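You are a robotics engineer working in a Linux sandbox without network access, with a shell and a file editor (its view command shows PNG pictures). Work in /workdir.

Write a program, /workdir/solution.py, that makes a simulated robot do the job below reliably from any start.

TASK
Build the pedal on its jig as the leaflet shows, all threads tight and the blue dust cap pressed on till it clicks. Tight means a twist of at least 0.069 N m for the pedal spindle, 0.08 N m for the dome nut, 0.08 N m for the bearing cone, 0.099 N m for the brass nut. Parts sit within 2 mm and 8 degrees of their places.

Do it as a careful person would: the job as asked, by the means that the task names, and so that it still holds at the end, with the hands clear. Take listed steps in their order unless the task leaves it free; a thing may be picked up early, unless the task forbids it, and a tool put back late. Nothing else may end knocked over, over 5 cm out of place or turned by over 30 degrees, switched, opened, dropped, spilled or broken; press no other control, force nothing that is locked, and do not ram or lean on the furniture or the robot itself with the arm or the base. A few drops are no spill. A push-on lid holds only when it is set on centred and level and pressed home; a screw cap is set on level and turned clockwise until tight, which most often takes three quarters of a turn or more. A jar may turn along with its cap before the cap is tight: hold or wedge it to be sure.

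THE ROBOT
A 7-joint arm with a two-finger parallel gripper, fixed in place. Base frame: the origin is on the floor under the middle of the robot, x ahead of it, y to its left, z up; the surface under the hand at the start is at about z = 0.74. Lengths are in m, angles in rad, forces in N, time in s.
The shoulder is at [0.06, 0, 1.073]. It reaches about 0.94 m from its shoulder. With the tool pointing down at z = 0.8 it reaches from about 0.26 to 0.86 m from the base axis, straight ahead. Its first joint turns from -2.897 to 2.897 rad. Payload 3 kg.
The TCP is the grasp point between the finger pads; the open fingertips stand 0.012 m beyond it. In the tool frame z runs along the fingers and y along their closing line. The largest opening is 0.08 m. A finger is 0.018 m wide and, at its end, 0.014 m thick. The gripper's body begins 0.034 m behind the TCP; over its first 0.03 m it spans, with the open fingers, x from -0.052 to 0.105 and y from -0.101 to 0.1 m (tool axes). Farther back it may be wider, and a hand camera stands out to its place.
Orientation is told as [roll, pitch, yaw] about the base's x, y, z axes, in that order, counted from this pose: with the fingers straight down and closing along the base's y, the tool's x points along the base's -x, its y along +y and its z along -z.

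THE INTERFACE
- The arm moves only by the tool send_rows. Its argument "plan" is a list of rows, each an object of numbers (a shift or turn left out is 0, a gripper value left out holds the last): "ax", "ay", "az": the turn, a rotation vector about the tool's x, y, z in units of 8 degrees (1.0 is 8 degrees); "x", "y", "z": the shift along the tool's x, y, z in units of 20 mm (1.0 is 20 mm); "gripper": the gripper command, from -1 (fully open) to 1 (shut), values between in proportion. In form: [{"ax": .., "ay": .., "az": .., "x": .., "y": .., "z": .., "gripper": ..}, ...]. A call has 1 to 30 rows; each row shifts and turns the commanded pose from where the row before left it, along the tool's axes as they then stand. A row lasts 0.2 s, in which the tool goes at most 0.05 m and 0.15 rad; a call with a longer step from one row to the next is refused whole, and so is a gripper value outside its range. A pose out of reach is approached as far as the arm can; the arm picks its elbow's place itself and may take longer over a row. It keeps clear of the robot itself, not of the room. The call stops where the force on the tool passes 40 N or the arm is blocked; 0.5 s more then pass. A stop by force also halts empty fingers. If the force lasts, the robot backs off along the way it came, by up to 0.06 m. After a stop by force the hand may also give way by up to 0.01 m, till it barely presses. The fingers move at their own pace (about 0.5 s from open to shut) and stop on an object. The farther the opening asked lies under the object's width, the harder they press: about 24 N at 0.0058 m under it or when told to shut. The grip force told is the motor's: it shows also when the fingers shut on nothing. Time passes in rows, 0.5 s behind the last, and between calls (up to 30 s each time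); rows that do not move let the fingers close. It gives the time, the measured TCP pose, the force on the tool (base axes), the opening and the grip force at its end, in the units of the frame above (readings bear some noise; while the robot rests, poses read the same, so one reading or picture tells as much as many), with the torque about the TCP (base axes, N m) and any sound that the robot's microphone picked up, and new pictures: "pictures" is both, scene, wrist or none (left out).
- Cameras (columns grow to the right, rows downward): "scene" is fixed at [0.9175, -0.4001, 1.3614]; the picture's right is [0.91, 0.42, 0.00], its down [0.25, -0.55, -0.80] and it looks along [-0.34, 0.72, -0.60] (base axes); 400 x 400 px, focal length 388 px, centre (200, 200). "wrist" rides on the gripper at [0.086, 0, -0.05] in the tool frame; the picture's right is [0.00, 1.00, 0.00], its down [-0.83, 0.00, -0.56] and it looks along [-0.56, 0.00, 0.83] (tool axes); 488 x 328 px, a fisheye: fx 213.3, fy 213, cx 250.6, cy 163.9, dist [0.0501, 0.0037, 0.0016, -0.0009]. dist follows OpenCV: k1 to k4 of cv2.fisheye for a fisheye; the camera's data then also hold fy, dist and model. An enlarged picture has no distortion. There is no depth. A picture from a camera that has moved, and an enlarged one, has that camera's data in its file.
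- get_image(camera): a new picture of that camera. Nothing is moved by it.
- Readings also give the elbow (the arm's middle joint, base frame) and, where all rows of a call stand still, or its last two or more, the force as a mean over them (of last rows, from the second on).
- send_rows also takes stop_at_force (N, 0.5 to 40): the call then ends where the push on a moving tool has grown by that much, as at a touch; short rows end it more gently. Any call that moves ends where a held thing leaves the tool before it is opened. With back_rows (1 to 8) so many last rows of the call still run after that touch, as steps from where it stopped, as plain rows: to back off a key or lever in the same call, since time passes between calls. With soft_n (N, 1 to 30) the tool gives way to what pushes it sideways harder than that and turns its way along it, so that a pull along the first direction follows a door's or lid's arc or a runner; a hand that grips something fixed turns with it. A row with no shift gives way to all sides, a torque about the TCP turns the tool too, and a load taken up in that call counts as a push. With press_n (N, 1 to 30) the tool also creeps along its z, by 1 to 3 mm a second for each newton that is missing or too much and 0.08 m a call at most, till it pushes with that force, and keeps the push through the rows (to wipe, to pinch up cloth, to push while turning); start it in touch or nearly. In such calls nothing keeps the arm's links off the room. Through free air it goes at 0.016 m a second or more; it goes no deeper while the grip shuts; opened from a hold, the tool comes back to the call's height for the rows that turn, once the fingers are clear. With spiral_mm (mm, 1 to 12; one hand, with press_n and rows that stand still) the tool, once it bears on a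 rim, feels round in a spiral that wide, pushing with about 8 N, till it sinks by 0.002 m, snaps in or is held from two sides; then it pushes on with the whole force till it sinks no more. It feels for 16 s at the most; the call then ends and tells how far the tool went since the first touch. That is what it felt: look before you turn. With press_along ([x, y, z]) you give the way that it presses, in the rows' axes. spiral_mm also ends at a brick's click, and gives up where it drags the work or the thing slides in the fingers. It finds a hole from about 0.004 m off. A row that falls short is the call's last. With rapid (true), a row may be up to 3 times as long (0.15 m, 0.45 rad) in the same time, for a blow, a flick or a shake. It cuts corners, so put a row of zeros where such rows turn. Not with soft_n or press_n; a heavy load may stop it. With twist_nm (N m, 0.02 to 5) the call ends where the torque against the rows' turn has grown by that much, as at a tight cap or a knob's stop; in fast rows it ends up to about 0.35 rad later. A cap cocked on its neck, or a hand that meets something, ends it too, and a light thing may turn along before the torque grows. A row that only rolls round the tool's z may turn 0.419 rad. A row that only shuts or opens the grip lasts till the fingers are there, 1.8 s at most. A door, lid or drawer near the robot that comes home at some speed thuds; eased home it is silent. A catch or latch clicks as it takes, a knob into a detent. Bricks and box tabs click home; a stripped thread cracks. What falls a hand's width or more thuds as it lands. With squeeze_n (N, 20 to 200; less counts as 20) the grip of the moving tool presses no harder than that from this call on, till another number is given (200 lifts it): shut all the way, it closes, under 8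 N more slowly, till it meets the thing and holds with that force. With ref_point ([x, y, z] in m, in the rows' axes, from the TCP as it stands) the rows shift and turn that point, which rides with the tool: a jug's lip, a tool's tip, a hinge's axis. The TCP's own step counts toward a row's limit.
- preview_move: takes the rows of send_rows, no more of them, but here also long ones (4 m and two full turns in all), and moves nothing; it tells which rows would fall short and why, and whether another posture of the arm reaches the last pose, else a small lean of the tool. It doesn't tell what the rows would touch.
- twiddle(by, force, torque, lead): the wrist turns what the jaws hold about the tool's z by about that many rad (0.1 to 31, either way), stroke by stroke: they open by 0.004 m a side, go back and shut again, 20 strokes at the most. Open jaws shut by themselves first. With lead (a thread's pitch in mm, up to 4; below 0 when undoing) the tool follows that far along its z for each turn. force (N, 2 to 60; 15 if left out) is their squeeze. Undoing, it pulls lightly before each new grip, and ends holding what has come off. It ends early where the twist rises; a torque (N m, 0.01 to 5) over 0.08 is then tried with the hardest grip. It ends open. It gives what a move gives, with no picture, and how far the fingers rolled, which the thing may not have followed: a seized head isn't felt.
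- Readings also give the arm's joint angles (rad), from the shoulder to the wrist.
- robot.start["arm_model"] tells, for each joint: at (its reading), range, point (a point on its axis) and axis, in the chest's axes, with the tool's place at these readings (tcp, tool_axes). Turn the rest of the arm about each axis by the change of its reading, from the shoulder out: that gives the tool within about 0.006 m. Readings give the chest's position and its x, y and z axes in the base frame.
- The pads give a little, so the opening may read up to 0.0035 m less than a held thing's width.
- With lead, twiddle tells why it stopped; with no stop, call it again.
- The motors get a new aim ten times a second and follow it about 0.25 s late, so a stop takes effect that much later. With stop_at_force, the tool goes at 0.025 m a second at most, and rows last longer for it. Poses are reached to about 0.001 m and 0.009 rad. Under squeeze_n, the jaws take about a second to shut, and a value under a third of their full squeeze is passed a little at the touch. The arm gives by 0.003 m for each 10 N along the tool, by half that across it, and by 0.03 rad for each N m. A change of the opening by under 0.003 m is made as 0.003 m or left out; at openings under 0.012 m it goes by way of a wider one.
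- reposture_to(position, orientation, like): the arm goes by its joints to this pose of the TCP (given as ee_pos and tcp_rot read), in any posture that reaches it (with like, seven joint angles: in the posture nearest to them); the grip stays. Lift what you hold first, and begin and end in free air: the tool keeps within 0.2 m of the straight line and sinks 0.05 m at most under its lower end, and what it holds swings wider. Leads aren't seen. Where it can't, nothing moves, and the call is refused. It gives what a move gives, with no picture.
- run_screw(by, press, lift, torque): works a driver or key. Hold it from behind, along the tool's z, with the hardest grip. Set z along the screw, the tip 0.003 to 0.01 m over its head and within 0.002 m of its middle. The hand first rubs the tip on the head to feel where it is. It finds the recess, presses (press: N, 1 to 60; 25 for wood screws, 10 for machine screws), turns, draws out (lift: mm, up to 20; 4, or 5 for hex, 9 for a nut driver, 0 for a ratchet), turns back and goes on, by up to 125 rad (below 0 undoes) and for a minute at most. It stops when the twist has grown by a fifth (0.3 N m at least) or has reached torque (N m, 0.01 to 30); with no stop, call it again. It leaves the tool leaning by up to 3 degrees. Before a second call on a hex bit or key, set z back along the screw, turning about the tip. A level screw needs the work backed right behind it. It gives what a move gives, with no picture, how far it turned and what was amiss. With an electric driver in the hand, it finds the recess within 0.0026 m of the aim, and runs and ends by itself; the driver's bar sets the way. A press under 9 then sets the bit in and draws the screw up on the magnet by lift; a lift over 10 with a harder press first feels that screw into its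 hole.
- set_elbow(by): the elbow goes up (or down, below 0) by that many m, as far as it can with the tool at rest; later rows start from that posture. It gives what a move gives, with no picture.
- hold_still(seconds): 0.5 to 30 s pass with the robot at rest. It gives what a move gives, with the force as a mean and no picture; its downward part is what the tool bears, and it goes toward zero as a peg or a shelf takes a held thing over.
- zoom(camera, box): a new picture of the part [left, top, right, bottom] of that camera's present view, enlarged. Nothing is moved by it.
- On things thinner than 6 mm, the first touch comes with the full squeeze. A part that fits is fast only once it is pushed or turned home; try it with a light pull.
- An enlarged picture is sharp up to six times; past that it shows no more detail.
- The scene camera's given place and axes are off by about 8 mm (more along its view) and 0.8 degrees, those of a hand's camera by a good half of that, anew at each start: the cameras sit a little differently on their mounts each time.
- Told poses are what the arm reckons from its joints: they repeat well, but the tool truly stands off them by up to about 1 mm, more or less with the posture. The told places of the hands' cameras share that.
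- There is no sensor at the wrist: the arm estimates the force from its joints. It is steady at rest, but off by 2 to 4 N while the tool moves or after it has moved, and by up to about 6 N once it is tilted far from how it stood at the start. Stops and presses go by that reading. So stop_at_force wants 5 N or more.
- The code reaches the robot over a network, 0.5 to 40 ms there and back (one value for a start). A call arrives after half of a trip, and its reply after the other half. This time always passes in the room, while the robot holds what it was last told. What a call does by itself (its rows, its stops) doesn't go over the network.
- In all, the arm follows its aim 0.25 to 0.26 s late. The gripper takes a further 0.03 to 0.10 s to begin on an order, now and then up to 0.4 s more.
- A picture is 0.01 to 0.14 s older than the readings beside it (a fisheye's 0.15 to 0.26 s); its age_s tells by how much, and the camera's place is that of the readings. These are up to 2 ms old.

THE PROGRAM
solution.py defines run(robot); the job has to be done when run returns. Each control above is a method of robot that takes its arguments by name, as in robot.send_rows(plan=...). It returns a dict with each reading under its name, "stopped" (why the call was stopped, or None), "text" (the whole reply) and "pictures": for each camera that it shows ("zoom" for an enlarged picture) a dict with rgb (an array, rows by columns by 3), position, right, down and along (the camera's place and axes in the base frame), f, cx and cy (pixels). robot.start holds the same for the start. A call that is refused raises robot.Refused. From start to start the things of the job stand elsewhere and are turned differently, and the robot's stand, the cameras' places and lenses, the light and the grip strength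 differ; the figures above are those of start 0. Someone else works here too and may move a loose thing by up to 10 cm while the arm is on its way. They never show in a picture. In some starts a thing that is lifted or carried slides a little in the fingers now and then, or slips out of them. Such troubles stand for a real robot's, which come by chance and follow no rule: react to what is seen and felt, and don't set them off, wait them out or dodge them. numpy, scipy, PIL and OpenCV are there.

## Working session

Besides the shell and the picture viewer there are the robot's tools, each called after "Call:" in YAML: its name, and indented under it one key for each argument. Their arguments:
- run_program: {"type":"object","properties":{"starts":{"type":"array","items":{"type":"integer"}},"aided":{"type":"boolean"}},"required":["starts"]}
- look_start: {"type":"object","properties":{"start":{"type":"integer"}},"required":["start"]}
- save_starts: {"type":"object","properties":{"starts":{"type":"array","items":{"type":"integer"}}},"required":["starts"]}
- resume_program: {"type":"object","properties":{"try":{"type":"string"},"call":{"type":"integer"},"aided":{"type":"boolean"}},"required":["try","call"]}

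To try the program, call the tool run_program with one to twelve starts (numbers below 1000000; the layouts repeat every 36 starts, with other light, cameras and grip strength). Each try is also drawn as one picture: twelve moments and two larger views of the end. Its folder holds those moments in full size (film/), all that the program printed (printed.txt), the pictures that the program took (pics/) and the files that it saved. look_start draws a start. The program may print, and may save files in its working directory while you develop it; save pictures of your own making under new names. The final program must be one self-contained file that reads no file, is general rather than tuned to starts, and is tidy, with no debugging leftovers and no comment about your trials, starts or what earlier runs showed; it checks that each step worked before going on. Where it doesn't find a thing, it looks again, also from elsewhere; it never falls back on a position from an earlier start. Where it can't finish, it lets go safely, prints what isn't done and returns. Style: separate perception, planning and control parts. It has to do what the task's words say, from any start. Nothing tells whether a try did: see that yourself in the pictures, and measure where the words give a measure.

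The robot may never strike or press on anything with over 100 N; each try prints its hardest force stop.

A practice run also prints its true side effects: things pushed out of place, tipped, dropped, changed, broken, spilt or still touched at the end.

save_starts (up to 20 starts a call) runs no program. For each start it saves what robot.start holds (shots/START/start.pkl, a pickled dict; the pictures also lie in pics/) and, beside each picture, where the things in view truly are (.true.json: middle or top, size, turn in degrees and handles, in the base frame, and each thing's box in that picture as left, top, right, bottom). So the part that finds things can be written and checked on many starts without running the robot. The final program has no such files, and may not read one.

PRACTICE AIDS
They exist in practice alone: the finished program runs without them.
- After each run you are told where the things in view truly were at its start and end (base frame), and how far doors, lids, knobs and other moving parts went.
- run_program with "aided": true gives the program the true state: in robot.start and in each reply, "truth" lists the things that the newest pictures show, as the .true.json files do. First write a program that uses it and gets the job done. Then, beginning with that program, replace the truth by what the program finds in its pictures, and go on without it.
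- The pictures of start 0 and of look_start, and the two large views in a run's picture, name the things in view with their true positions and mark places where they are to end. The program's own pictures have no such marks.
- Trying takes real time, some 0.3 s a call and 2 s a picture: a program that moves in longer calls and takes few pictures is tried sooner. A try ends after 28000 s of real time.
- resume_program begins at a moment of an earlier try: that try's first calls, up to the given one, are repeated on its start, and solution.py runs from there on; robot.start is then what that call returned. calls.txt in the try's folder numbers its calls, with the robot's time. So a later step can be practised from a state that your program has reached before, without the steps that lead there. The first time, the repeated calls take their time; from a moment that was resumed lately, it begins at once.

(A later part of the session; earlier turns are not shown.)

```bash
cd /workdir && cat src/00_geometry.py src/14_kinds.py src/16_steps.py src/20_world.py
```

```text
"""Builds the block pedal on its jig.

The file has four parts: models (shapes of the parts, the fixtures and the hand), perception
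(model-based vision with the wrist camera), planning (kinematics, clearance, grasps) and
control (motions and the steps of the leaflet).
"""
import copy
import functools
import itertools
import math
from dataclasses import dataclass

import cv2
import numpy as np
from scipy.spatial import ConvexHull, cKDTree
from scipy.spatial.transform import Rotation

MM = 0.001
DEG = math.pi / 180
X, Y, Z = np.eye(3)


def unit(v):
    v = np.asarray(v, float)
    return v / np.maximum(np.linalg.norm(v, axis=-1, keepdims=True), 1e-12)


def wrap(angle, period=2 * math.pi):
    return (angle + period / 2) % period - period / 2


def rot(vector):
    """Rotation matrix of a rotation vector."""
    return cv2.Rodrigues(np.asarray(vector, float))[0]


def rotvec(matrix):
    return Rotation.from_matrix(matrix).as_rotvec()


def turn_onto(a, b):
    """The shortest rotation that takes direction a to direction b."""
    a, b = unit(a), unit(b)
    axis = np.cross(a, b)
    if np.linalg.norm(axis) < 1e-9:
        axis = np.cross(a, X if abs(a[0]) < 0.9 else Y)
    return rot(unit(axis) * math.atan2(np.linalg.norm(np.cross(a, b)), a @ b))


def heading(v):
    return math.atan2(v[1], v[0])


def along(angle):
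    return np.array([math.cos(angle), math.sin(angle), 0.0])


class Pose:
    """A rigid transform; `a @ b` chains two and `a(points)` maps points."""

    def __init__(self, p=(0, 0, 0), R=None):
        self.p = np.array(p, float)
        self.R = np.eye(3) if R is None else np.array(R, float)

    def __matmul__(self, other):
        return Pose(self.R @ other.p + self.p, self.R @ other.R)

    def __call__(self, points):
        return np.asarray(points) @ self.R.T + self.p

    def inv(self):
        return Pose(-self.R.T @ self.p, self.R.T)

    def shifted(self, by):
        return Pose(self.p + by, self.R)

    def turned(self, vector, about=None):
        """Turned by a rotation vector (outer axes) about a point, by default its origin."""
        about = self.p if about is None else about
        R = rot(vector)
        return Pose(about + R @ (self.p - about), R @ self.R)

    def toward(self, other, share):
        return Pose(self.p + share * (other.p - self.p), self.R @ rot(share * rotvec(self.R.T @ other.R)))

    def gap(self, other):
        """Distance and angle to another pose."""
        return np.linalg.norm(self.p - other.p), np.linalg.norm(rotvec(self.R.T @ other.R))

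    @property
    def yaw(self):
        return heading(self.R[:, 0])

    @property
    def tilt(self):
        return math.acos(np.clip(self.R[2, 2], -1, 1))


def upright(p, yaw=0.0):
    return Pose(p, rot(yaw * Z))


def between(start, end, step, turn):
    """Poses on the straight way to `end`, at most `step` and `turn` apart."""
    distance, angle = start.gap(end)
    n = max(1, math.ceil(max(distance / step, angle / turn) - 1e-9))
    return [start.toward(end, (i + 1) / n) for i in range(n)]


UNSEEN, WOOD, BOARD, METAL, BLACK, TEAL, BLUE, RED, AMBER, BRASS = range(10)


@dataclass(eq=False)
class Kind:
    """What there is to know about a sort of thing in order to find it and to take it."""

    shape: Shape
    colour: int
    period: int = 0         # degrees about its axis after which it looks the same; 0 if it is round
    rests: tuple = ()       # directions, other than its axis, that point up when it lies still
    pinches: tuple = ()     # closing line, width and contact points (mm) of each way to grip it; best first
    reversible: bool = False    # whether it works either way up
    squeeze: float = 200    # the hardest grip that it may get (N)

    def orientations(self, step, ups=None):
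        """Its attitudes on a level surface, about `step` apart."""
        for up in ups or (Z, *self.rests):
            on_end = abs(up[2]) == 1
            period = self.period * DEG if on_end else 2 * math.pi
            for share in steps(period, step)[1:]:
                yield rot(share * period * Z) @ turn_onto(up, Z)

    def turns(self):
        """The turns about its axis that leave it looking the same."""
        return [Pose(R=rot(angle * DEG * Z)) for angle in range(0, 360, self.period or 15)]

    def twins(self):
        """The same with its reversals."""
        return self.turns + [pose.turned(math.pi * X, self.shape.centre) for pose in self.turns if self.reversible]

    def nearest_rest(self, up):
        """The direction nearest to `up` (its own axes) that points up in one of its rests."""
        turns = [twin.R for twin in self.twins] + [rot(heading(up) * Z)] * (not self.period)
        return max((R @ unit(rest) for rest in (Z, *self.rests) for R in turns), key=lambda rest: rest @ up)


KINDS = {
    'spindle': Kind(spindle_shape(), BLACK, 0, [(1, 0, -0.09)], [(X, 10.8, [(0, 0, 96), (0, 0, 70)])]),
    'seal': Kind(ring_shape(14.1, 10.1, 0, 4.5).done(), RED, 0, [], [(X, 28.2, [(0, 0, 3)])], True, 20),
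    'cage': Kind(cage_shape(), BOARD, 0, [], [(X, 21.6, [(0, 0, 2.5)])], True, 20),
    'rod plate': Kind(rod_plate_shape(), METAL, 180, [(0, 0.98, -0.18), (0.98, 0, -0.19)],
                      [(X, 65.8, [(0, 0, 68), (0, 0, 50), (0, 0, 30)]), (Y, 5.8, [(30, 0, 66), (30, 0, 40)])]),
    'barrel': Kind(barrel_shape(), METAL, 0, [X], [(X, 17, [(0, 0, 61), (0, 0, 45)])], True),
    'block': Kind(block_shape(), BLACK, 360, [-Z, X, -X, Y, -Y],
                  [(Y, 25.4, [(3, 0, 60), (3, 0, 48), (3, 0, 35), (3, 0, 12)]),
                   (X, 28.7, [(3.35, 0, 60), (3.35, 0, 45), (3.35, 0, 15)]), (Z, 69.8, [(3, 0, 34.9)])]),
    'reflector': Kind(Shape().prism(box(3.7, 15.6), 0, 57.9).done(), AMBER, 180, [X],
                      [(Y, 15.6, [(0, 0, 55), (0, 0, 42)]), (X, 3.7, [(0, 0, 53)])], True, 20),
    'cup plate': Kind(cup_plate_shape(), METAL, 180, [-Z], [(Y, 34, [(0, 0, 2)]), (Y, 28.2, [(32, 0, 2)])]),
    'dome nut': Kind(dome_nut_shape(), METAL, 60, [-Z, X], [(X, 11, [(0, 0, 5.5)]), (Y, 12.7, [(0, 0, 5)])]),
    'cone': Kind(cone_shape(), BLACK, 60, [-Z, (0.96, 0, -0.29)], [(X, 15, [(0, 0, 9.5)]), (Y, 19.5, [(0, 0, 4)])]),
    'washer': Kind(ring_shape(9, 4.8, 0, 2).done(), METAL, 0, [], [(X, 18, [(0, 0, 2)])], True, 20),
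    'brass nut': Kind(Shape(1.0).prism(hexagon(13), 0, 7).circle(4.1, 7).circle(4.1, 0).done(), BRASS, 60,
                      [X], [(X, 13, [(0, 0, 5)]), (Y, 15, [(0, 0, 3.5)])], True),
    'cap': Kind(Shape().lathe([(15.5, 0), (15.5, 24.1), (12, 28.1)]).circle(13.4, 0).done(), BLUE, 0,
                [-Z, X], [(X, 31, [(0, 0, 19), (0, 0, 13), (0, 0, 7)])], squeeze=20),
}
JIG = Kind(jig_shape(), TEAL, 360)
LEAFLET = Kind(leaflet_shape(), METAL, 360)

# What each board carries when it is stocked: the part and the place of its foot (mm).
STOCK = ([('seal', -61, -94, 24), ('cage', -1, -94, 22), ('cage', 59, -94, 22), ('cup plate', -1, -42, 24),
          ('barrel', 39, 82, 10), ('spindle', -46, 82, 12), ('rod plate', -1, 17, 17.5)],
         [('washer', 0, -40, 22), ('cone', -58, -40, 20), ('brass nut', 58, -40, 20), ('cap', 58, 20, 10),
          ('reflector', -58, 21, 10), ('reflector', 0, 21, 10), ('block', -48, 84, 10), ('block', 38, 83, 10),
          ('dome nut', -30, -93, 18), ('dome nut', 30, -93, 18)])
BOARDS = (Kind(board_shape([((-61, -94), (12, 24), (9, 28)), ((-1, -94), (9, 22), (5.2, 25)),
                            ((59, -94), (9, 22), (5.2, 25)), ((-1, -42), (9, 24), (4.5, 28)),
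                            ((-1, 17), (10, 22), (4.8, 28)), ((39, 82), (5, 30)), ((-46, 82), (12, 31))]), BOARD),
          Kind(board_shape([((0, -40), (7.5, 22), (3.4, 24)), ((-58, -40), (5.3, 20), (3.3, 30)),
                            ((58, -40), (5.3, 20), (3.3, 26)), ((58, 20), (12, 17)),
                            ((-30, -93), (4.5, 18), (2.2, 23)), ((30, -93), (4.5, 18), (2.2, 23)),
                            ((-48, 84), (2.8, 25)), ((38, 83), (2.8, 25))], holders=[(-58, 21), (0, 21)]), BOARD))
BLANK = board_shape([])

TIPS = 12 * MM      # how far the fingers reach beyond the TCP
FINGERS = {side: finger_shape(side) for side in (1, -1)}
PALM = Shape().solid(box(56, 202), -100, box(50, 202), -34).done(halo=0)
HAND = hand_shape()
CAMERA_MOUNT = Pose(np.array([87.55, 0.61, -51.0]) * MM, rot([-0.46816, -0.46731, 1.51953]))



@dataclass(frozen=True)
class Thread:
    """How a part is screwed on. Heights are in mm."""

    pitch: float
    torque: float       # well above the least that counts as tight (N m)
    bites: float        # height of its foot above the bench where the thread begins to hold it up
    grip: float         # height of the TCP above its foot while it is turned
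    lowest: float = 0   # height above the bench under which the turning fingers would meet other parts

    def level(self, foot):
        """The TCP's height for turning the part with its foot at that height."""
        return max(foot + self.grip, self.lowest)


@dataclass(frozen=True)
class Step:
    """A step of the leaflet. Heights are those of the part's foot above the bench, in mm."""

    part: str
    mate: int           # the step whose part it goes onto; None for the jig
    x: float            # its place along the mate's x axis
    turn: float         # degrees between its x axis and the mate's
    entry: float        # where it meets the mate
    release: float      # from where down it may be let go
    seat: float
    thread: Thread = None
    snaps: bool = False


DOME_THREAD = Thread(1.0, 0.13, 145.5, 13.5, 156.5)
STEPS = (
    Step('spindle', None, 0, 0, 46.3, 43, 34.4, Thread(1.2, 0.12, 41.2, 100)),
    Step('seal', 0, 0, 0, 163.3, 135, 55.7),
    Step('cage', 0, 0, 0, 163.3, 135, 60.6),
    Step('rod plate', 0, 0, 0, 159, 64, 60.3),
    Step('barrel', 0, 0, 0, 163.3, 110, 67.4),
    Step('block', 3, 30, 0, 146.1, 108, 67.2),
    Step('block', 3, -30, 180, 146.1, 108, 67.2),
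    Step('reflector', 5, 13.35, 0, 137, 104, 77),
    Step('reflector', 6, 13.35, 0, 137, 104, 77),
    Step('cup plate', 3, 0, 0, 163.3, 141.5, 137),
    Step('dome nut', 3, 30, 0, 146.1, 147.2, 139.3, DOME_THREAD),
    Step('dome nut', 3, -30, 0, 146.1, 147.2, 139.3, DOME_THREAD),
    Step('cage', 0, 0, 0, 163.3, 153, 140),
    Step('cone', 0, 0, 0, 163.3, 157, 142.6, Thread(1.0, 0.13, 149.5, 17.5)),
    Step('washer', 0, 0, 0, 163.3, 160, 154.5),
    Step('brass nut', 0, 0, 0, 163.3, 163.8, 156.4, Thread(1.0, 0.16, 162.4, 13)),
    Step('cap', 0, 0, 0, 163.3, 147, 139.5, snaps=True),
)
SWEEP = 110 * DEG   # of one stroke on a thread, centred where the jaws close across the pedal

class Thing:
    """Something on the bench. It has no pose while its place is unknown."""

    def __init__(self, name, kind, pose=None, deck=None, home=None):
        self.name, self.kind, self.shape, self.pose = name, kind, kind.shape, pose
        self.deck = deck    # half length, half width and height of a flat top that things can stand on
        self.home = home    # the board that has a peg for it, and its place there

    @property
    def centre(self):
        return self.pose(self.shape.centre)

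    def uprightness(self, pose):
        """1 if it is the right way up in that pose, 0 if it lies and -1 if it is upside down."""
        return abs(pose.R[2, 2]) if self.kind.reversible else pose.R[2, 2]


class World:
    """What the robot knows of the bench."""

    def __init__(self):
        self.level = 0.74
        self.jig = Thing('jig', JIG, deck=(0.056, 0.037, 0.012))
        self.leaflet = Thing('leaflet', LEAFLET)
        self.boards = [Thing('board', kind, deck=(0.087, 0.117, 0.01)) for kind in BOARDS]
        self.clutter = []
        self.built = []         # the parts of the steps that are done
        self.table = None       # the corners of the table's top
        self.parts = [Thing(name, KINDS[name], home=(board, np.array(place) * MM))
                      for board, stock in zip(self.boards, STOCK) for name, *place in stock]

    def known(self, without=()):
        things = [self.jig, self.leaflet] + self.boards + self.clutter + self.parts
        return [thing for thing in things if thing.pose is not None and thing not in without]

    def bodies(self, without=()):
        return [(thing.shape, thing.pose) for thing in self.known(without)]

    def floor(self, points):
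        """Height of the table, board or jig base under each point."""
        heights = np.full(np.shape(points)[:-1], self.level)
        for thing in [self.jig] + self.boards:
            if thing.pose is not None:
                local = (points - thing.pose.p) @ thing.pose.R
                heights[(np.abs(local[..., :2]) < thing.deck[:2]).all(-1)] = self.level + thing.deck[2]
        return heights

    def taken(self, part, pose):
        """Whether another part fills the room that this one would take in that pose."""
        core = pose(part.shape.core)
        return any(np.mean(other.shape.distance(other.pose.inv()(core)) < 0) > 0.6
                   for other in self.parts if other is not part and other.pose is not None)

    def bears(self, part, pose):
        """Whether the part could lie there, on the table or on something that stands on it."""
        corners = pose(part.shape.hull)
        on_table = cv2.pointPolygonTest(np.float32(self.table[:, :2]), pose(part.shape.centre)[:2], True) > -6 * MM
        return on_table and -6 * MM < (corners[:, 2] - self.floor(corners)).min() < 6 * MM

    def loose(self):
        return [part for part in self.parts if part not in self.built]

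    def fixed(self):
        return [self.jig, self.leaflet] + self.boards + self.built

    def part_for(self, step):
        return next(part for part in self.loose() if part.name == step.part)

    def peg(self, part):
        board, place = part.home
        return board.pose @ Pose(place)

    def on_peg(self, part):
        return part.pose is not None and np.linalg.norm(self.peg(part)(part.shape.centre) - part.centre) < 8 * MM

    def mate(self, step):
        return self.jig if step.mate is None else self.built[step.mate]

    def seat(self, step, height=None):
        """The pose of a step's part in line with its mate's mouth, at its seat or another height (mm)."""
        mate = self.mate(step).pose
        mouth = mate([step.x * MM, 0, self.level + step.entry * MM - mate.p[2]])
        height = step.seat if height is None else height
        yaw = mate.yaw if self.mate(step).kind.period else self.jig.pose.yaw
        return upright([*mouth[:2], self.level + height * MM], yaw + step.turn * DEG)

    def height(self, pose):
        """Of a pose above the bench, in mm."""
        return (pose.p[2] - self.level) / MM

    def in_line(self, part, step, below):
        """Whether the part stands in line with its seat, with its foot under that height."""
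        if part.pose is None:
            return False
        seat = self.seat(step, self.height(part.pose))
        off = np.linalg.norm(part.centre - seat(part.shape.centre))
        return off < 2.5 * MM and part.pose.tilt < 8 * DEG and step.seat - 2 < self.height(part.pose) < below

    def settled(self, part, pose):
        """The nearest pose in which the part rests flat, on its peg or on what is under it."""
        centre = pose(part.shape.centre)
        R = turn_onto(pose.R @ part.kind.nearest_rest(pose.R[2]), Z) @ pose.R
        pose = Pose(centre - R @ part.shape.centre, R)
        corners = pose(part.shape.hull)
        lowest = corners[:, 2].min()
        floors = [self.floor(centre)]
        for other in self.parts:
            board, place = other.home
            if other.kind is part.kind and np.linalg.norm((board.pose(place) - centre)[:2]) < 6 * MM:
                floors.append(self.level + place[2])
        drop = min((lowest - floor for floor in floors), key=abs)
        return pose.shifted(-drop * Z) if abs(drop) < 4 * MM else pose
```

```bash
cd /workdir && cat src/60_arm.py src/62_hand.py src/64_scout.py
```

```text
# ----------------------------------------------------------------------------------------------
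# Control
# ----------------------------------------------------------------------------------------------

class Trouble(Exception):
    """A step did not go as planned."""


class Arm:
    """Moves the tool to poses of the calibrated frame and keeps the latest readings."""

    def __init__(self, robot):
        self.robot = robot
        self.kinematics = Kinematics(robot.start)
        self.calibration = Calibration(self.kinematics)
        self.sounds = []
        self._read(robot.start)
        self._aim = self._told

    def _read(self, reply):
        self.joints = np.array(reply['joint angles'], float)
        self.opening = reply['opening']
        self.sounds += [line for line in reply.get('text', '').splitlines() if line.startswith('heard')]
        self._told = Pose(reply['ee_pos'], Rotation.from_euler('xyz', reply['tcp_rot']).as_matrix() @ DOWN)
        self._error = self.calibration.arm(self.joints)
        self.pose = self._error @ self._told
        self._settled = False
        return reply

    def sighted(self, tool):
        """Takes the tool's pose from the camera's, which is read more finely."""
        self.pose = tool

    @property
    def aim(self):
        return self._error @ self._aim

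    def settle(self):
        if not self._settled:
            self.wait(0.5)

    def wait(self, seconds):
        self._read(self.robot.hold_still(seconds=seconds))
        self._settled = True

    def _rows(self, poses):
        rows, last = [], self._aim
        for pose in poses:
            pose = self._error.inv() @ pose
            step = last.inv() @ pose
            values = np.r_[step.p / 0.02, rotvec(step.R) / (8 * DEG)]
            rows.append({k: float(v) for k, v in zip(('x', 'y', 'z', 'ax', 'ay', 'az'), values)})
            last = pose
        return rows, last

    def run(self, poses, openings=(), **options):
        """Passes through the poses; gives the reason if the robot stopped on the way.

        `openings` holds pairs of a pose's number and the opening that the jaws get there.
        """
        for first in range(0, len(poses), 30):
            rows, last = self._rows(poses[first:first + 30])
            for number, opening in openings:
                if 0 <= number - first < 30:
                    rows[number - first]['gripper'] = float(np.clip(1 - opening / 0.04, -1, 1))
            before = self._aim
            reply = self._read(self.robot.send_rows(plan=rows, **options))
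            stopped, self._aim = reply['stopped'], last
            if stopped and "row's line" in stopped:
                way = unit(last.p - before.p)
                self._aim = Pose(last.p + way * ((self._told.p - last.p) @ way), last.R)
            elif stopped:
                self._aim = self._told
            slack = 1 if np.linalg.norm(reply['contact_force']) < 6 else 4
            if np.dot(self._aim.gap(self._told), (1 / (3 * MM), 1 / (2 * DEG))) > slack:
                self._aim = self._told
            if stopped:
                return stopped
        return None

    def move(self, target, step=0.035, turn=0.13, **options):
        return self.run(between(self.aim, target, step, turn), **options)

    def shift(self, by, step=0.01, **options):
        return self.move(self.aim.shifted(by), step, **options)

    def grip(self, opening, **options):
        self.run([self.aim], [(0, opening)], **options)
        self._settled = True

    def align(self, target, point):
        """Moves to the target and corrects the aim until a point of the tool is plumb with its place there."""
        stopped = self.move(target, 0.01)
        for _ in range(2):
            self.settle()
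            error = (target(point) - self.pose(point)) * [1, 1, 0]
            if stopped or np.linalg.norm(error) < 0.6 * MM:
                break
            stopped = self.shift(error)
        return stopped

    def reposture(self, target, joints):
        told = self.calibration.arm(joints).inv() @ target
        angles = Rotation.from_matrix(told.R @ DOWN).as_euler('xyz')
        reply = self._read(self.robot.reposture_to(position=told.p.tolist(), orientation=angles.tolist(),
                                                   like=[float(q) for q in joints]))
        self._aim = self._told if reply['stopped'] else told
        return reply['stopped']

    def twiddle(self, **options):
        """Gives whether the twist reached the torque asked for."""
        reply = self._read(self.robot.twiddle(**options))
        self._aim = self._told
        return 'rose to the torque' in reply['text']



class Hand:
    """Travels over the bench, takes parts and lets them go."""

    def __init__(self, arm, planner):
        self.arm, self.planner, self.world = arm, planner, planner.world
        self.part = self.grip = None    # what it holds, and how

    def check(self, stopped=None):
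        """Raises Trouble if the part is gone from the jaws or a move was cut short."""
        if self.part and self.arm.opening < max(self.grip.width - 5 * MM, MM):
            name, self.part = self.part.name, None
            raise Trouble(f'the {name} slipped out of the jaws')
        if stopped:
            raise Trouble(stopped)

    def travel(self, goal, joints, opening=None):
        """Goes to a pose over everything in the way. The jaws narrow as it sets out, and widen when it is there."""
        arm, space = self.arm, self.planner.space()
        load = self.part and (self.part.shape, self.grip.hold)
        narrowing = [(0, opening)] if opening is not None and opening < arm.opening else []
        path = space.route(arm.aim, arm.joints, goal, joints, arm.opening, load)
        postures = arm.kinematics.follow(arm.joints, path)
        if not postures or np.abs(postures[-1] - joints).max() > 0.6 or not all(map(space.arm_fits, postures[::2])):
            swing = space.swing(arm.aim, arm.joints, goal, arm.opening, load)
            if swing is None:
                raise Trouble('there is no way for the arm')
            self.check(arm.move(swing[0], 0.03))
            self.check(arm.reposture(*swing[1:]))
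            path = between(arm.aim, goal, 0.03, 0.13)
        self.check(arm.run(path, narrowing))
        if np.dot(arm.pose.gap(goal), (1 / (8 * MM), 1 / (5 * DEG))) > 1:
            raise Trouble('the arm fell short')
        if opening is not None and opening > arm.opening + 2 * MM:
            arm.grip(opening)

    def hover(self, stop, opening=None):
        self.travel(stop.tool.shifted(stop.rise * Z), stop.joints, opening)

    def lower(self, z, force, step=5 * MM):
        """Goes straight down until the TCP is at that height or meets that force; gives how far it is short."""
        self.arm.shift((z - self.arm.pose.p[2]) * Z, step, stop_at_force=force)
        self.check()
        return self.arm.pose.p[2] - z

    def rise(self, z):
        self.check(self.arm.shift((z - self.arm.pose.p[2]) * Z, 8 * MM))

    def take(self, part, grip, top):
        """From above a part, goes down, grips it and lifts it back to the height `top`."""
        arm, tool = self.arm, part.pose @ grip.hold.inv()
        self.check(arm.align(tool.shifted((top - tool.p[2]) * Z), grip.hold(grip.contact)))
        if self.lower(tool.p[2], 12) < 2.5 * MM:
            arm.settle()
            before, opening = arm.pose.inv() @ part.pose, arm.opening
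            arm.grip(0, squeeze_n=part.kind.squeeze)
            if max(grip.width - 3.5 * MM, MM) < arm.opening < grip.width + 2.2 * MM:
                R = turn_onto(before.R @ grip.hold.R[1], Y) @ before.R
                hold = Pose(before(grip.contact) * [1, 0, 1] - R @ grip.contact, R)
                self.part, self.grip, part.pose = part, Grip(hold, grip.contact, grip.width), None
                return self.rise(top)
            arm.grip(opening)
        self.planner.failures.append(tool)
        self.rise(top)
        raise Trouble(f'the jaws missed the {part.name}')

    def release(self, opening):
        part, self.part = self.part, None
        part.pose = self.arm.pose @ self.grip.hold
        self.arm.grip(opening)

    def stroke(self, drop, opening):
        """Grips what is between the jaws, turns it clockwise while sinking a little, lets go and turns back."""
        start, shares = self.arm.aim, np.arange(1, 6) / 5
        forth = [start @ Pose(share * drop * Z, rot(share * SWEEP * Z)) for share in shares]
        back = [start @ Pose(drop * Z, rot((1 - share) * SWEEP * Z)) for share in shares]
        self.check(self.arm.run([start] + forth + forth[-1:] * 2 + back, [(0, 0), (7, opening)], squeeze_n=20))


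# Places of the camera and middles of its pictures for an overview (jig's frame), a second choice after the first.
OVERVIEWS = ([((0.22, -0.18), 0.12, 0.62), ((-0.02, -0.18), -0.02, 0.76), ((-0.26, -0.18), -0.2, 0.62)],
             [((0.32, 0.03), 0.18, 0.62), ((0.05, 0.02), 0, 0.9), ((-0.32, 0.03), -0.3, 0.62)])
# Heading (from the jig's y axis), lean, distance and height of the camera for each calibration view.
JIG_VIEWS = ((0, 20, 0.19, 0.19), (55, 0, 0.1, 0.2), (105, 0, 0.1, 0.19), (0, 0, 0.09, 0.19), (-55, 0, 0.1, 0.2),
             (-105, 0, 0.1, 0.19))


class Scout:
    """Moves the camera about and keeps the picture of the world up to date."""

    def __init__(self, robot, hand):
        self.robot, self.hand = robot, hand
        self.arm, self.planner, self.world = hand.arm, hand.planner, hand.world
        self.eye = Eye(robot, self.arm)

    def stand(self, eye, yaw, lean=0.0):
        """Takes the camera to a point or near it, if it can."""
        station = self.planner.station(self.planner.space(), eye, yaw, lean)
        if station:
            self.hand.travel(*station, 0.08)
        return bool(station)

    def picture(self, points, margin=6 * MM):
        view = self.eye.close(points, margin)
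        if view is None:
            raise Trouble('the camera cannot see the place')
        return view

    def sightings(self):
        """Places where the jig seems to be: in the scene picture, then in pictures from around the robot."""
        level = self.world.level
        yield spot_jig(View(self.robot.get_image(camera='scene')['pictures']['scene']), level)
        for bearing in np.array([40, 0, 80, -40, -80]) * DEG:
            if self.stand(0.45 * along(bearing) + (level + 0.42) * Z, bearing):
                yield spot_jig(self.eye.wide(), level)

    def find_jig(self):
        for fit, point in self.sightings():
            bearing = heading(point)
            if fit > 0.25 and self.stand(point - 0.15 * along(bearing) + 0.38 * Z, bearing):
                view = self.eye.panorama(upright(point, bearing), (0.28, 0.28))
                score, pose = search(JIG, [view], [Pose(point, R) for R in attitudes(JIG)], 0.045, level=True)
                if score > LIKELY:
                    self.world.jig.pose = pose
                    return
        raise Trouble('the jig was not found')

    def overview(self, stations):
        jig, views = self.world.jig.pose, []
        for place, middle, width in stations:
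            if self.stand(jig([*place, 0.39]), jig.yaw + math.pi / 2):
                views.append(self.eye.panorama(jig @ Pose([middle, 0.06, 0]), (width, 0.62)))
        return views

    def calibrate(self):
        """Looks at the jig from several sides and at the fingers, and solves for the camera and the arm."""
        arm, jig, jig_views, finger_views = self.arm, self.world.jig, [], []
        for opening, sides in ((0.02, [0]), (0.05, [1, -1]), (0.08, [1, -1])):
            arm.grip(opening)
            finger_views += [self.picture(arm.pose(side * (opening / 2 + 0.006) * Y), 0.022) for side in sides]
        for extra in (0, 25):
            for turn, lean, distance, height in JIG_VIEWS:
                yaw = jig.pose.yaw + (90 + turn + extra) * DEG
                if self.stand(jig.pose.p - distance * along(yaw) + height * Z, yaw, lean * DEG):
                    jig_views.append(self.picture(jig.pose(JIG.shape.hull), 12 * MM))
            jig.pose = arm.calibration.solve(jig.pose, jig_views, finger_views)
            if len(jig_views) > 3 and edge_support(JIG.shape, jig.pose, jig_views)[0] > 0.55:
                self.world.level = jig.pose.p[2]
                return
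        raise Trouble('the camera could not be calibrated')

    def first_survey(self):
        """Finds the jig and what stands around it, calibrates, and then finds the parts."""
        world, views = self.world, []
        self.find_jig()
        for stations in OVERVIEWS:
            views += self.overview(stations)
            if find_fixtures(world, views):
                break
        else:
            raise Trouble('the boards and the leaflet were not found')
        for part in world.parts:
            part.pose = world.peg(part)
        self.calibrate()
        for view in views:
            self.arm.calibration.apply(view)
        self.survey(views)

    def survey(self, views=None):
        """Finds the boards and the loose parts anew, from a second side if any is missing."""
        world = self.world
        views = views or self.overview(OVERVIEWS[0])
        for part in filter(world.on_peg, world.loose()):
            part.pose = None
        find_fixtures(world, views)
        find_parts(world, views, world.loose())
        missing = [part for part in world.loose() if part.pose is None]
        if missing:
            find_parts(world, views + self.overview(OVERVIEWS[1]), missing)

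    def visit(self, points, other_eye=None):
        """A near picture of some points from a good side."""
        viewpoint = self.planner.viewpoint(self.planner.space(), points, self.arm.joints, other_eye)
        if viewpoint is None:
            raise Trouble('there is no place to look from')
        self.hand.travel(*viewpoint, 0.08)
        return self.picture(points, 12 * MM)

    def look_at(self, part):
        """Takes a part's pose anew from near views, and gives those."""
        views, points = [], part.pose(part.shape.hull[::1 + len(part.shape.hull) // 24])
        while len(views) < 3:
            views.append(self.visit(points, views[-1].pose.p if views else None))
            score, pose, flat = examine(self.world, part, views)
            if score > (LIKELY if len(views) > 1 else SURE if flat else 1):
                part.pose = pose
                return views
        part.pose = None
        raise Trouble(f'the {part.name} is not where it was')

    def confirm(self, part, views):
        """From above a part, refines its pose with one more view."""
        view = self.picture(part.pose(part.shape.hull))
        score, pose, _ = polish(self.world, part, part.pose, views + [view])
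        alone, count = likeness(part.kind, pose, [view], self.world.bodies([part]))
        if score < LIKELY or (count > 30 and alone < 0.7 * LIKELY) or not alike(part.kind, pose, part.pose, 0.2):
            raise Trouble(f'the {part.name} has moved')
        part.pose = pose

    def review_hold(self, views=()):
        """Measures how the part sits in the jaws; gives whether that has changed much."""
        hand = self.hand
        self.arm.settle()
        grip, view = hand.grip, self.picture((self.arm.pose @ hand.grip.hold)(hand.part.shape.hull), 8 * MM)
        hold = measure_hold(hand.part.kind, grip.hold, grip.contact, [view, *views], self.world.bodies())
        hand.grip = Grip(hold, hold.inv()(grip.hold(grip.contact)), grip.width)
        return np.linalg.norm(hold(grip.contact) - grip.hold(grip.contact)) > 1.5 * MM or hold.gap(grip.hold)[1] > 3 * DEG

    def inspect(self, part, step, expected):
        """Finds a part on the line of its seat, looking from further sides unless it is at the expected height."""
        world = self.world
        ends = np.vstack([world.seat(step, height)(part.shape.hull) for height in (step.seat, expected + 8)])
        line = np.vstack([world.seat(step, height)(part.shape.core[:10]) for height in (step.seat, step.entry)])
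        views = [self.picture(ends) if part.pose else self.visit(line)]
        while True:
            score, pose = find_in_line(world, part, step, views, expected)
            if len(views) == 3 or score > LIKELY and (len(views) > 1 or abs(world.height(pose) - expected) < 1.2):
                part.pose = pose if score > LIKELY else None
                return
            views.append(self.visit(line, views[-1].pose.p))
```

```bash
cd /workdir && cat src/66_build.py src/38_close.py
```

```text
# Shifts (mm, ahead of the camera and to its left) with which a part is tried on its mate.
TRIES = ((0, 0), (0, 0), (1, 0), (-1, 0), (0, 1), (0, -1), (2, 0), (-2, 0))
SEATED = 1.5    # mm above its seat up to which a part counts as home


class Builder:
    """Works through the steps of the leaflet."""

    def __init__(self, robot):
        self.refused = robot.Refused
        self.world, self.arm = World(), Arm(robot)
        self.planner = Planner(self.world, self.arm.kinematics)
        self.hand = Hand(self.arm, self.planner)
        self.scout = Scout(robot, self.hand)

    def build(self):
        self.persist(self.scout.first_survey, 2)
        self.persist(self.prepare, 4)
        for step in STEPS:
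            self.persist(functools.partial(self.perform, step), 8)

    def persist(self, task, attempts):
        """Tries a task until it goes through, freeing the hand after each failure."""
        for attempt in range(attempts):
            try:
                if attempt:
                    self.free_hand()
                return task()
            except (Trouble, self.refused):
                if attempt == attempts - 1:
                    raise

    def free_hand(self):
        """Puts down what the hand carries, or lets go of what it was turning."""
        if self.hand.part:
            self.set_down(None)
        else:
            self.arm.grip(min(self.arm.opening + 4 * MM, 0.08))

    def prepare(self):
        """Moves the parts that would be hard to take, or in the way, once the pedal grows."""
        for _ in range(3):
            if not [part for part in self.planner.awkward() if self.clear_away(part)]:
                return

    def find(self, part):
        """Near views of a part, after a new survey if its place is unknown."""
        if part.pose is None:
            self.scout.survey()
        if part.pose is None:
            raise Trouble(f'the {part.name} was not found')
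        return self.scout.look_at(part)

    def clear_away(self, part):
        """Brings a part to a roomy spot and turns it as upright as can be; gives whether it could be moved."""
        moves = 0
        for _ in range(6):
            views = self.find(part)
            if moves and part.uprightness(part.pose) > 0.9:
                break
            plan = self.planner.transfer(part)
            if plan is None:
                other = self.planner.obstacle(part)
                if other is None or not self.clear_away(other):
                    break
            elif moves and part.uprightness(plan.place.tool @ plan.grip.hold) < part.uprightness(part.pose) + 0.3:
                break
            else:
                self.take(part, plan, views)
                self.set_down(plan.place)
                moves += 1
        return moves > 0

    def take(self, part, plan, views):
        stop, part.pose = plan.pick, plan.pose
        eye = (stop.tool.shifted(stop.rise * Z) @ CAMERA_MOUNT).p
        if all(unit(eye - part.centre) @ unit(view.pose.p - part.centre) > 0.9 for view in views):
            views = views + [self.scout.visit(part.pose(part.shape.core[:20]), eye)]
        self.hand.hover(stop, stop.opening)
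        self.scout.confirm(part, views)
        self.hand.take(part, plan.grip, stop.tool.p[2] + stop.rise)

    def set_down(self, stop):
        """Leaves the held part on the table, at the stop if there is one and the part has not slid."""
        hand, planner, part = self.hand, self.planner, self.hand.part
        for _ in range(3):
            space = planner.space()
            stop = stop or next(planner.set_downs(space, part, hand.grip, planner.spots(part, space)), None)
            if stop is None:
                raise Trouble(f'there is no place to put the {part.name} down')
            hand.hover(stop)
            opening, slid = stop.opening, self.scout.review_hold()
            if not slid:
                break
            stop = None
        top = self.arm.pose.p[2]
        gap = (self.arm.pose @ hand.grip.hold)(part.shape.hull)[:, 2].min() - self.world.level
        hand.lower(top - gap + 0.3 * MM, 8, 3 * MM)
        hand.release(opening)
        part.pose = self.world.settled(part, part.pose)
        hand.rise(max(top, part.pose(part.shape.hull)[:, 2].max() + 0.022))

    def perform(self, step):
        world, part = self.world, self.world.part_for(step)
        if part.pose is None:
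            self.scout.inspect(part, step, step.seat)
        holds = step.thread.bites - 0.7 if step.thread else step.release if step.snaps else step.seat + SEATED
        if not world.in_line(part, step, holds):
            self.place(part, step, self.fetch(part, step))
        if step.thread:
            self.screw(part, step)
        if step.snaps:
            self.press(part, step)
        if not world.in_line(part, step, step.seat + SEATED):
            raise Trouble(f'the {part.name} is not in its seat')
        world.built.append(part)

    def fetch(self, part, step):
        """Takes a part in a grip that suits its step; gives the stop at which it is to be let go."""
        planner = self.planner
        for limit in (EASY, EASY, HARD):
            views = self.find(part)
            plan = planner.fitting(part, step, limit)
            if plan is None and not self.clear_away(planner.obstacle(part, step) or part):
                plan = planner.fitting(part, step, HARD)
            if plan:
                self.take(part, plan, views)
                return plan.place.tool @ plan.grip.hold, plan.place
        raise Trouble(f'there is no way to take the {part.name}')

    def place(self, part, step, goal):
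        """Puts the held part onto its mate, gives it the first turn if it has a thread, and lets go."""
        arm, hand, world, thread = self.arm, self.hand, self.world, step.thread
        stop = self.insert(part, step, *goal)
        stopped = None
        if thread:
            axis, start = (arm.aim @ hand.grip.hold).p, arm.aim
            turns = [start.turned(-s * SWEEP * Z, axis).shifted(-s * thread.pitch / 3 * MM * Z) for s in steps(SWEEP, 0.13)]
            stopped = arm.run(turns[1:], squeeze_n=20)
        hand.release(stop.opening)
        expected = thread.bites - thread.pitch / 3 if thread else world.height(part.pose) if step.snaps else step.seat
        part.pose = world.seat(step, expected)
        hand.rise(stop.tool.p[2] + min(stop.rise, 0.04))
        self.scout.inspect(part, step, expected)
        if stopped or not world.in_line(part, step, step.release + 1):
            raise Trouble(f'the {part.name} did not go on')

    def insert(self, part, step, goal, stop):
        """Lines the held part up over its mate and lowers it as far as the stop; gives the stop that it used."""
        arm, hand, world = self.arm, self.hand, self.world
        for ahead, left in TRIES:
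            hand.hover(stop)
            mouth = world.seat(step, step.entry)
            view = self.scout.picture([mouth.p - 8 * MM * Z, mouth.p + 0.015 * Z], 0.016)
            if self.scout.review_hold([view]):
                stop = self.planner.install(self.planner.space(), part, hand.grip, step)
                if stop is None:
                    break
                goal = stop.tool @ hand.grip.hold
                continue
            hold, yaw = hand.grip.hold, facing(arm.pose)
            others = world.bodies([world.mate(step)]) + [(part.shape, view.tool @ hold)]
            target = measure_seat(world, step, view, others) @ mouth.inv() @ goal
            target = target.shifted((ahead * along(yaw) + left * along(yaw + math.pi / 2)) * MM)
            tool = target @ hold.inv()
            hand.check(arm.align(tool.shifted((step.entry + 3 - world.height(target)) * MM * Z), hold.p))
            if step.thread:
                hand.lower(tool.p[2] - 2.5 * MM, 7, 2 * MM)
            else:
                hand.lower(tool.p[2] + 0.5 * MM, 13, 2.5 * MM)
            if world.height(arm.pose @ hold) < step.release + 1:
                return stop
            hand.rise(stop.tool.p[2] + stop.rise)
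        raise Trouble(f'the {part.name} does not go onto its place')

    def screw(self, part, step):
        """Runs a part down its thread in quick strokes, and tightens it with strokes that feel the twist."""
        arm, hand, world, thread = self.arm, self.hand, self.world, step.thread
        stop = self.planner.screwing(self.planner.space([part]), step)
        if stop is None:
            raise Trouble(f'there is no room to turn the {part.name}')
        height, advance = world.height(part.pose), thread.pitch / 3

        def start():
            return stop.tool.shifted((thread.level(height) - thread.level(step.seat)) * MM * Z)

        above = Pose(part.pose(part.shape.high[2] * Z) + (TIPS + 6 * MM) * Z, stop.tool.R)
        hand.travel(above, stop.joints, stop.opening)
        hand.check(arm.align(above, TIPS * Z))
        stop.tool = Pose([*arm.aim.p[:2], stop.tool.p[2]], stop.tool.R)
        if hand.lower(start().p[2], 10) > 2.5 * MM:
            raise Trouble(f'the fingers do not pass the {part.name}')
        while (strokes := min(9, int((height - step.seat - 0.9) / advance))) > 0:
            before = height
            for _ in range(strokes):
                hand.stroke((thread.level(height) - thread.level(height - advance)) * MM, stop.opening)
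                height -= advance
            score, part.pose = find_in_line(world, part, step, [self.scout.picture(part.pose(part.shape.hull))], height)
            if score < LIKELY or strokes > 3 and world.height(part.pose) > (before + height) / 2 + 0.3:
                hand.rise(above.p[2])
                self.scout.inspect(part, step, height)
                raise Trouble(f'the {part.name} does not run down its thread')
            height = min(world.height(part.pose), before - advance)
            hand.check(arm.move(start()))
        for _ in range(14):
            if arm.twiddle(by=SWEEP, lead=thread.pitch, torque=thread.torque, force=15):
                hand.rise(above.p[2])
                return self.scout.inspect(part, step, step.seat)
            height = max(height - advance, step.seat)
            hand.check(arm.move(start(), turn=0.14, openings=[(0, stop.opening)]))
        hand.rise(above.p[2])
        raise Trouble(f'the {part.name} does not get tight')

    def press(self, part, step):
        """Presses a part home with the shut fingertips."""
        arm, hand = self.arm, self.hand
        stop = self.planner.pressing(self.planner.space([part]), step)
        if stop is None:
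            raise Trouble(f'there is no room to press the {part.name}')
        hand.hover(stop, 0)
        hand.check(arm.align(stop.tool.shifted(stop.rise * Z), TIPS * Z))
        for force in (28, 36):
            hand.lower(stop.tool.p[2] - 0.014, force, 1.5 * MM)
            hand.rise(stop.tool.p[2] + stop.rise)
            if any('click' in sound for sound in arm.sounds):
                break
        arm.grip(0.08)
        self.scout.inspect(part, step, step.seat)

    def withdraw(self):
        """Ends with the hand empty, open and well above the bench."""
        try:
            self.free_hand()
        finally:
            self.hand.rise(max(self.arm.pose.p[2], self.world.level + 0.26))


def run(robot):
    builder = Builder(robot)
    for task in (builder.build, builder.withdraw):
        try:
            task()
        except (Trouble, robot.Refused) as trouble:
            print(f'Stopped: {trouble}.')
    left = [step.part for step in STEPS[len(builder.world.built):]]
    print(f'Not done: {", ".join(left)}.' if left else 'The pedal is built.')


FINE = (1.5, 1, 0.7, 0.5, 0.35)     # mm within which edges are sought, round by round


def polish(world, part, pose, views):
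    """Refines a part's pose, taking it to rest flat unless the views speak against that.

    Gives the likeness, the pose and whether it rests flat.
    """
    others, shape = world.bodies([part]), part.shape
    free = fit_pose(shape, pose, views, (2, 2, 2, 5, 5, 8), others, FINE)
    flat = fit_pose(shape, world.settled(part, free), views, (2, 2, 0.3, 0.4, 0.4, 8), others, (2, *FINE))
    scores = [likeness(part.kind, fitted, views, others)[0] for fitted in (free, flat)]
    return (scores[0], free, False) if scores[0] > scores[1] + 0.08 else (scores[1], flat, True)


def examine(world, part, views):
    """Finds a part in near views of the place where it was; gives what `polish` gives."""
    guesses, eye = [part.pose], views[0].pose.p
    if not world.on_peg(part):
        guesses += resting_poses(part.kind, eye, unit(part.centre - eye), world)
    found = search(part.kind, views, guesses, 5 * MM, world.bodies([part]))[1]
    return max((polish(world, part, pose, views) for pose in (part.pose, found)), key=lambda result: result[0])


def measure_hold(kind, hold, contact, views, others):
    """How a part sits in the jaws now, given how it sat and the point at which they touch it."""
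    shape, tool = kind.shape, views[0].tool

    def fitted(pose, spread, prior):
        pose = fit_pose(shape, pose, views, spread, others, FINE, prior, tool.R, contact)
        return edge_support(shape, pose, views, others)[0], pose

    expected = tool @ hold
    firm = fitted(expected, (0.3, 0.15, 0.4, 0.5, 0.8, 0.5), expected)
    matcher = Matcher(kind, views[:1], expected(shape.centre), 0.012, max(MM, shape.radius / 40), others)
    slides = matcher.step * lattice(0, 0, math.ceil(0.012 / matcher.step))
    tilted = [expected.turned(angle * DEG * tool.R[:, 1], expected(contact)) for angle in range(-45, 46, 3)]
    guess = max((matcher.best(pose, slides) for pose in tilted), key=lambda found: found[0])[1]
    slid = fitted(guess, (1.5, 0.15, 5, 0.5, 15, 0.5), expected)
    return tool.inv() @ (slid if slid[0] > firm[0] + 0.08 else firm)[1]


def measure_seat(world, step, view, others):
    """A step's seat as it shows in a near view of the mate's mouth."""
    mate, seat = world.mate(step), world.seat(step, step.entry)
    spread = (0.4, 0.4, 0.15, 0.3, 0.3, 2 if mate in world.built else 0.1)
    seen = fit_pose(mate.shape, mate.pose, [view], spread, others, FINE, pivot=mate.pose.inv()(seat.p))
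    if edge_support(mate.shape, seen, [view], others)[0] < LIKELY:
        return seat
    seen = seen @ mate.pose.inv() @ seat
    return upright([*seen.p[:2], seat.p[2]], seen.yaw)


def find_in_line(world, part, step, views, expected):
    """Looks for a part along the line of its seat, first at the expected height. Gives likeness and pose."""
    kind, shape, others = part.kind, part.shape, world.bodies([part])
    yaws = [Pose(R=rot(angle * DEG * Z)) for angle in ((0, 15, 30, 45) if kind.period == 60 else (0,))]

    def fitted(pose, spread):
        pose = fit_pose(shape, pose, views, spread, others, FINE)
        return likeness(kind, pose, views, others)[0], pose

    near = max((fitted(world.seat(step, expected) @ yaw, (0.4, 0.4, 1.5, 1, 1, 10)) for yaw in yaws), key=lambda found: found[0])
    span = (step.entry + 3 - step.seat) * MM
    matcher = Matcher(kind, views, world.seat(step)(shape.centre) + span / 2 * Z, span, MM, others)
    bases = [world.seat(step).shifted(share * span * Z) @ yaw for share in steps(span, 8 * MM) for yaw in yaws]
    guess = max((matcher.best(base, 0.7 * MM * lattice(1, 1, 6)) for base in bases), key=lambda found: found[0])[1]
    far = fitted(guess, (1.5, 1.5, 2, 8, 8, 10))
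    return far if far[0] > near[0] + 0.08 else near
```

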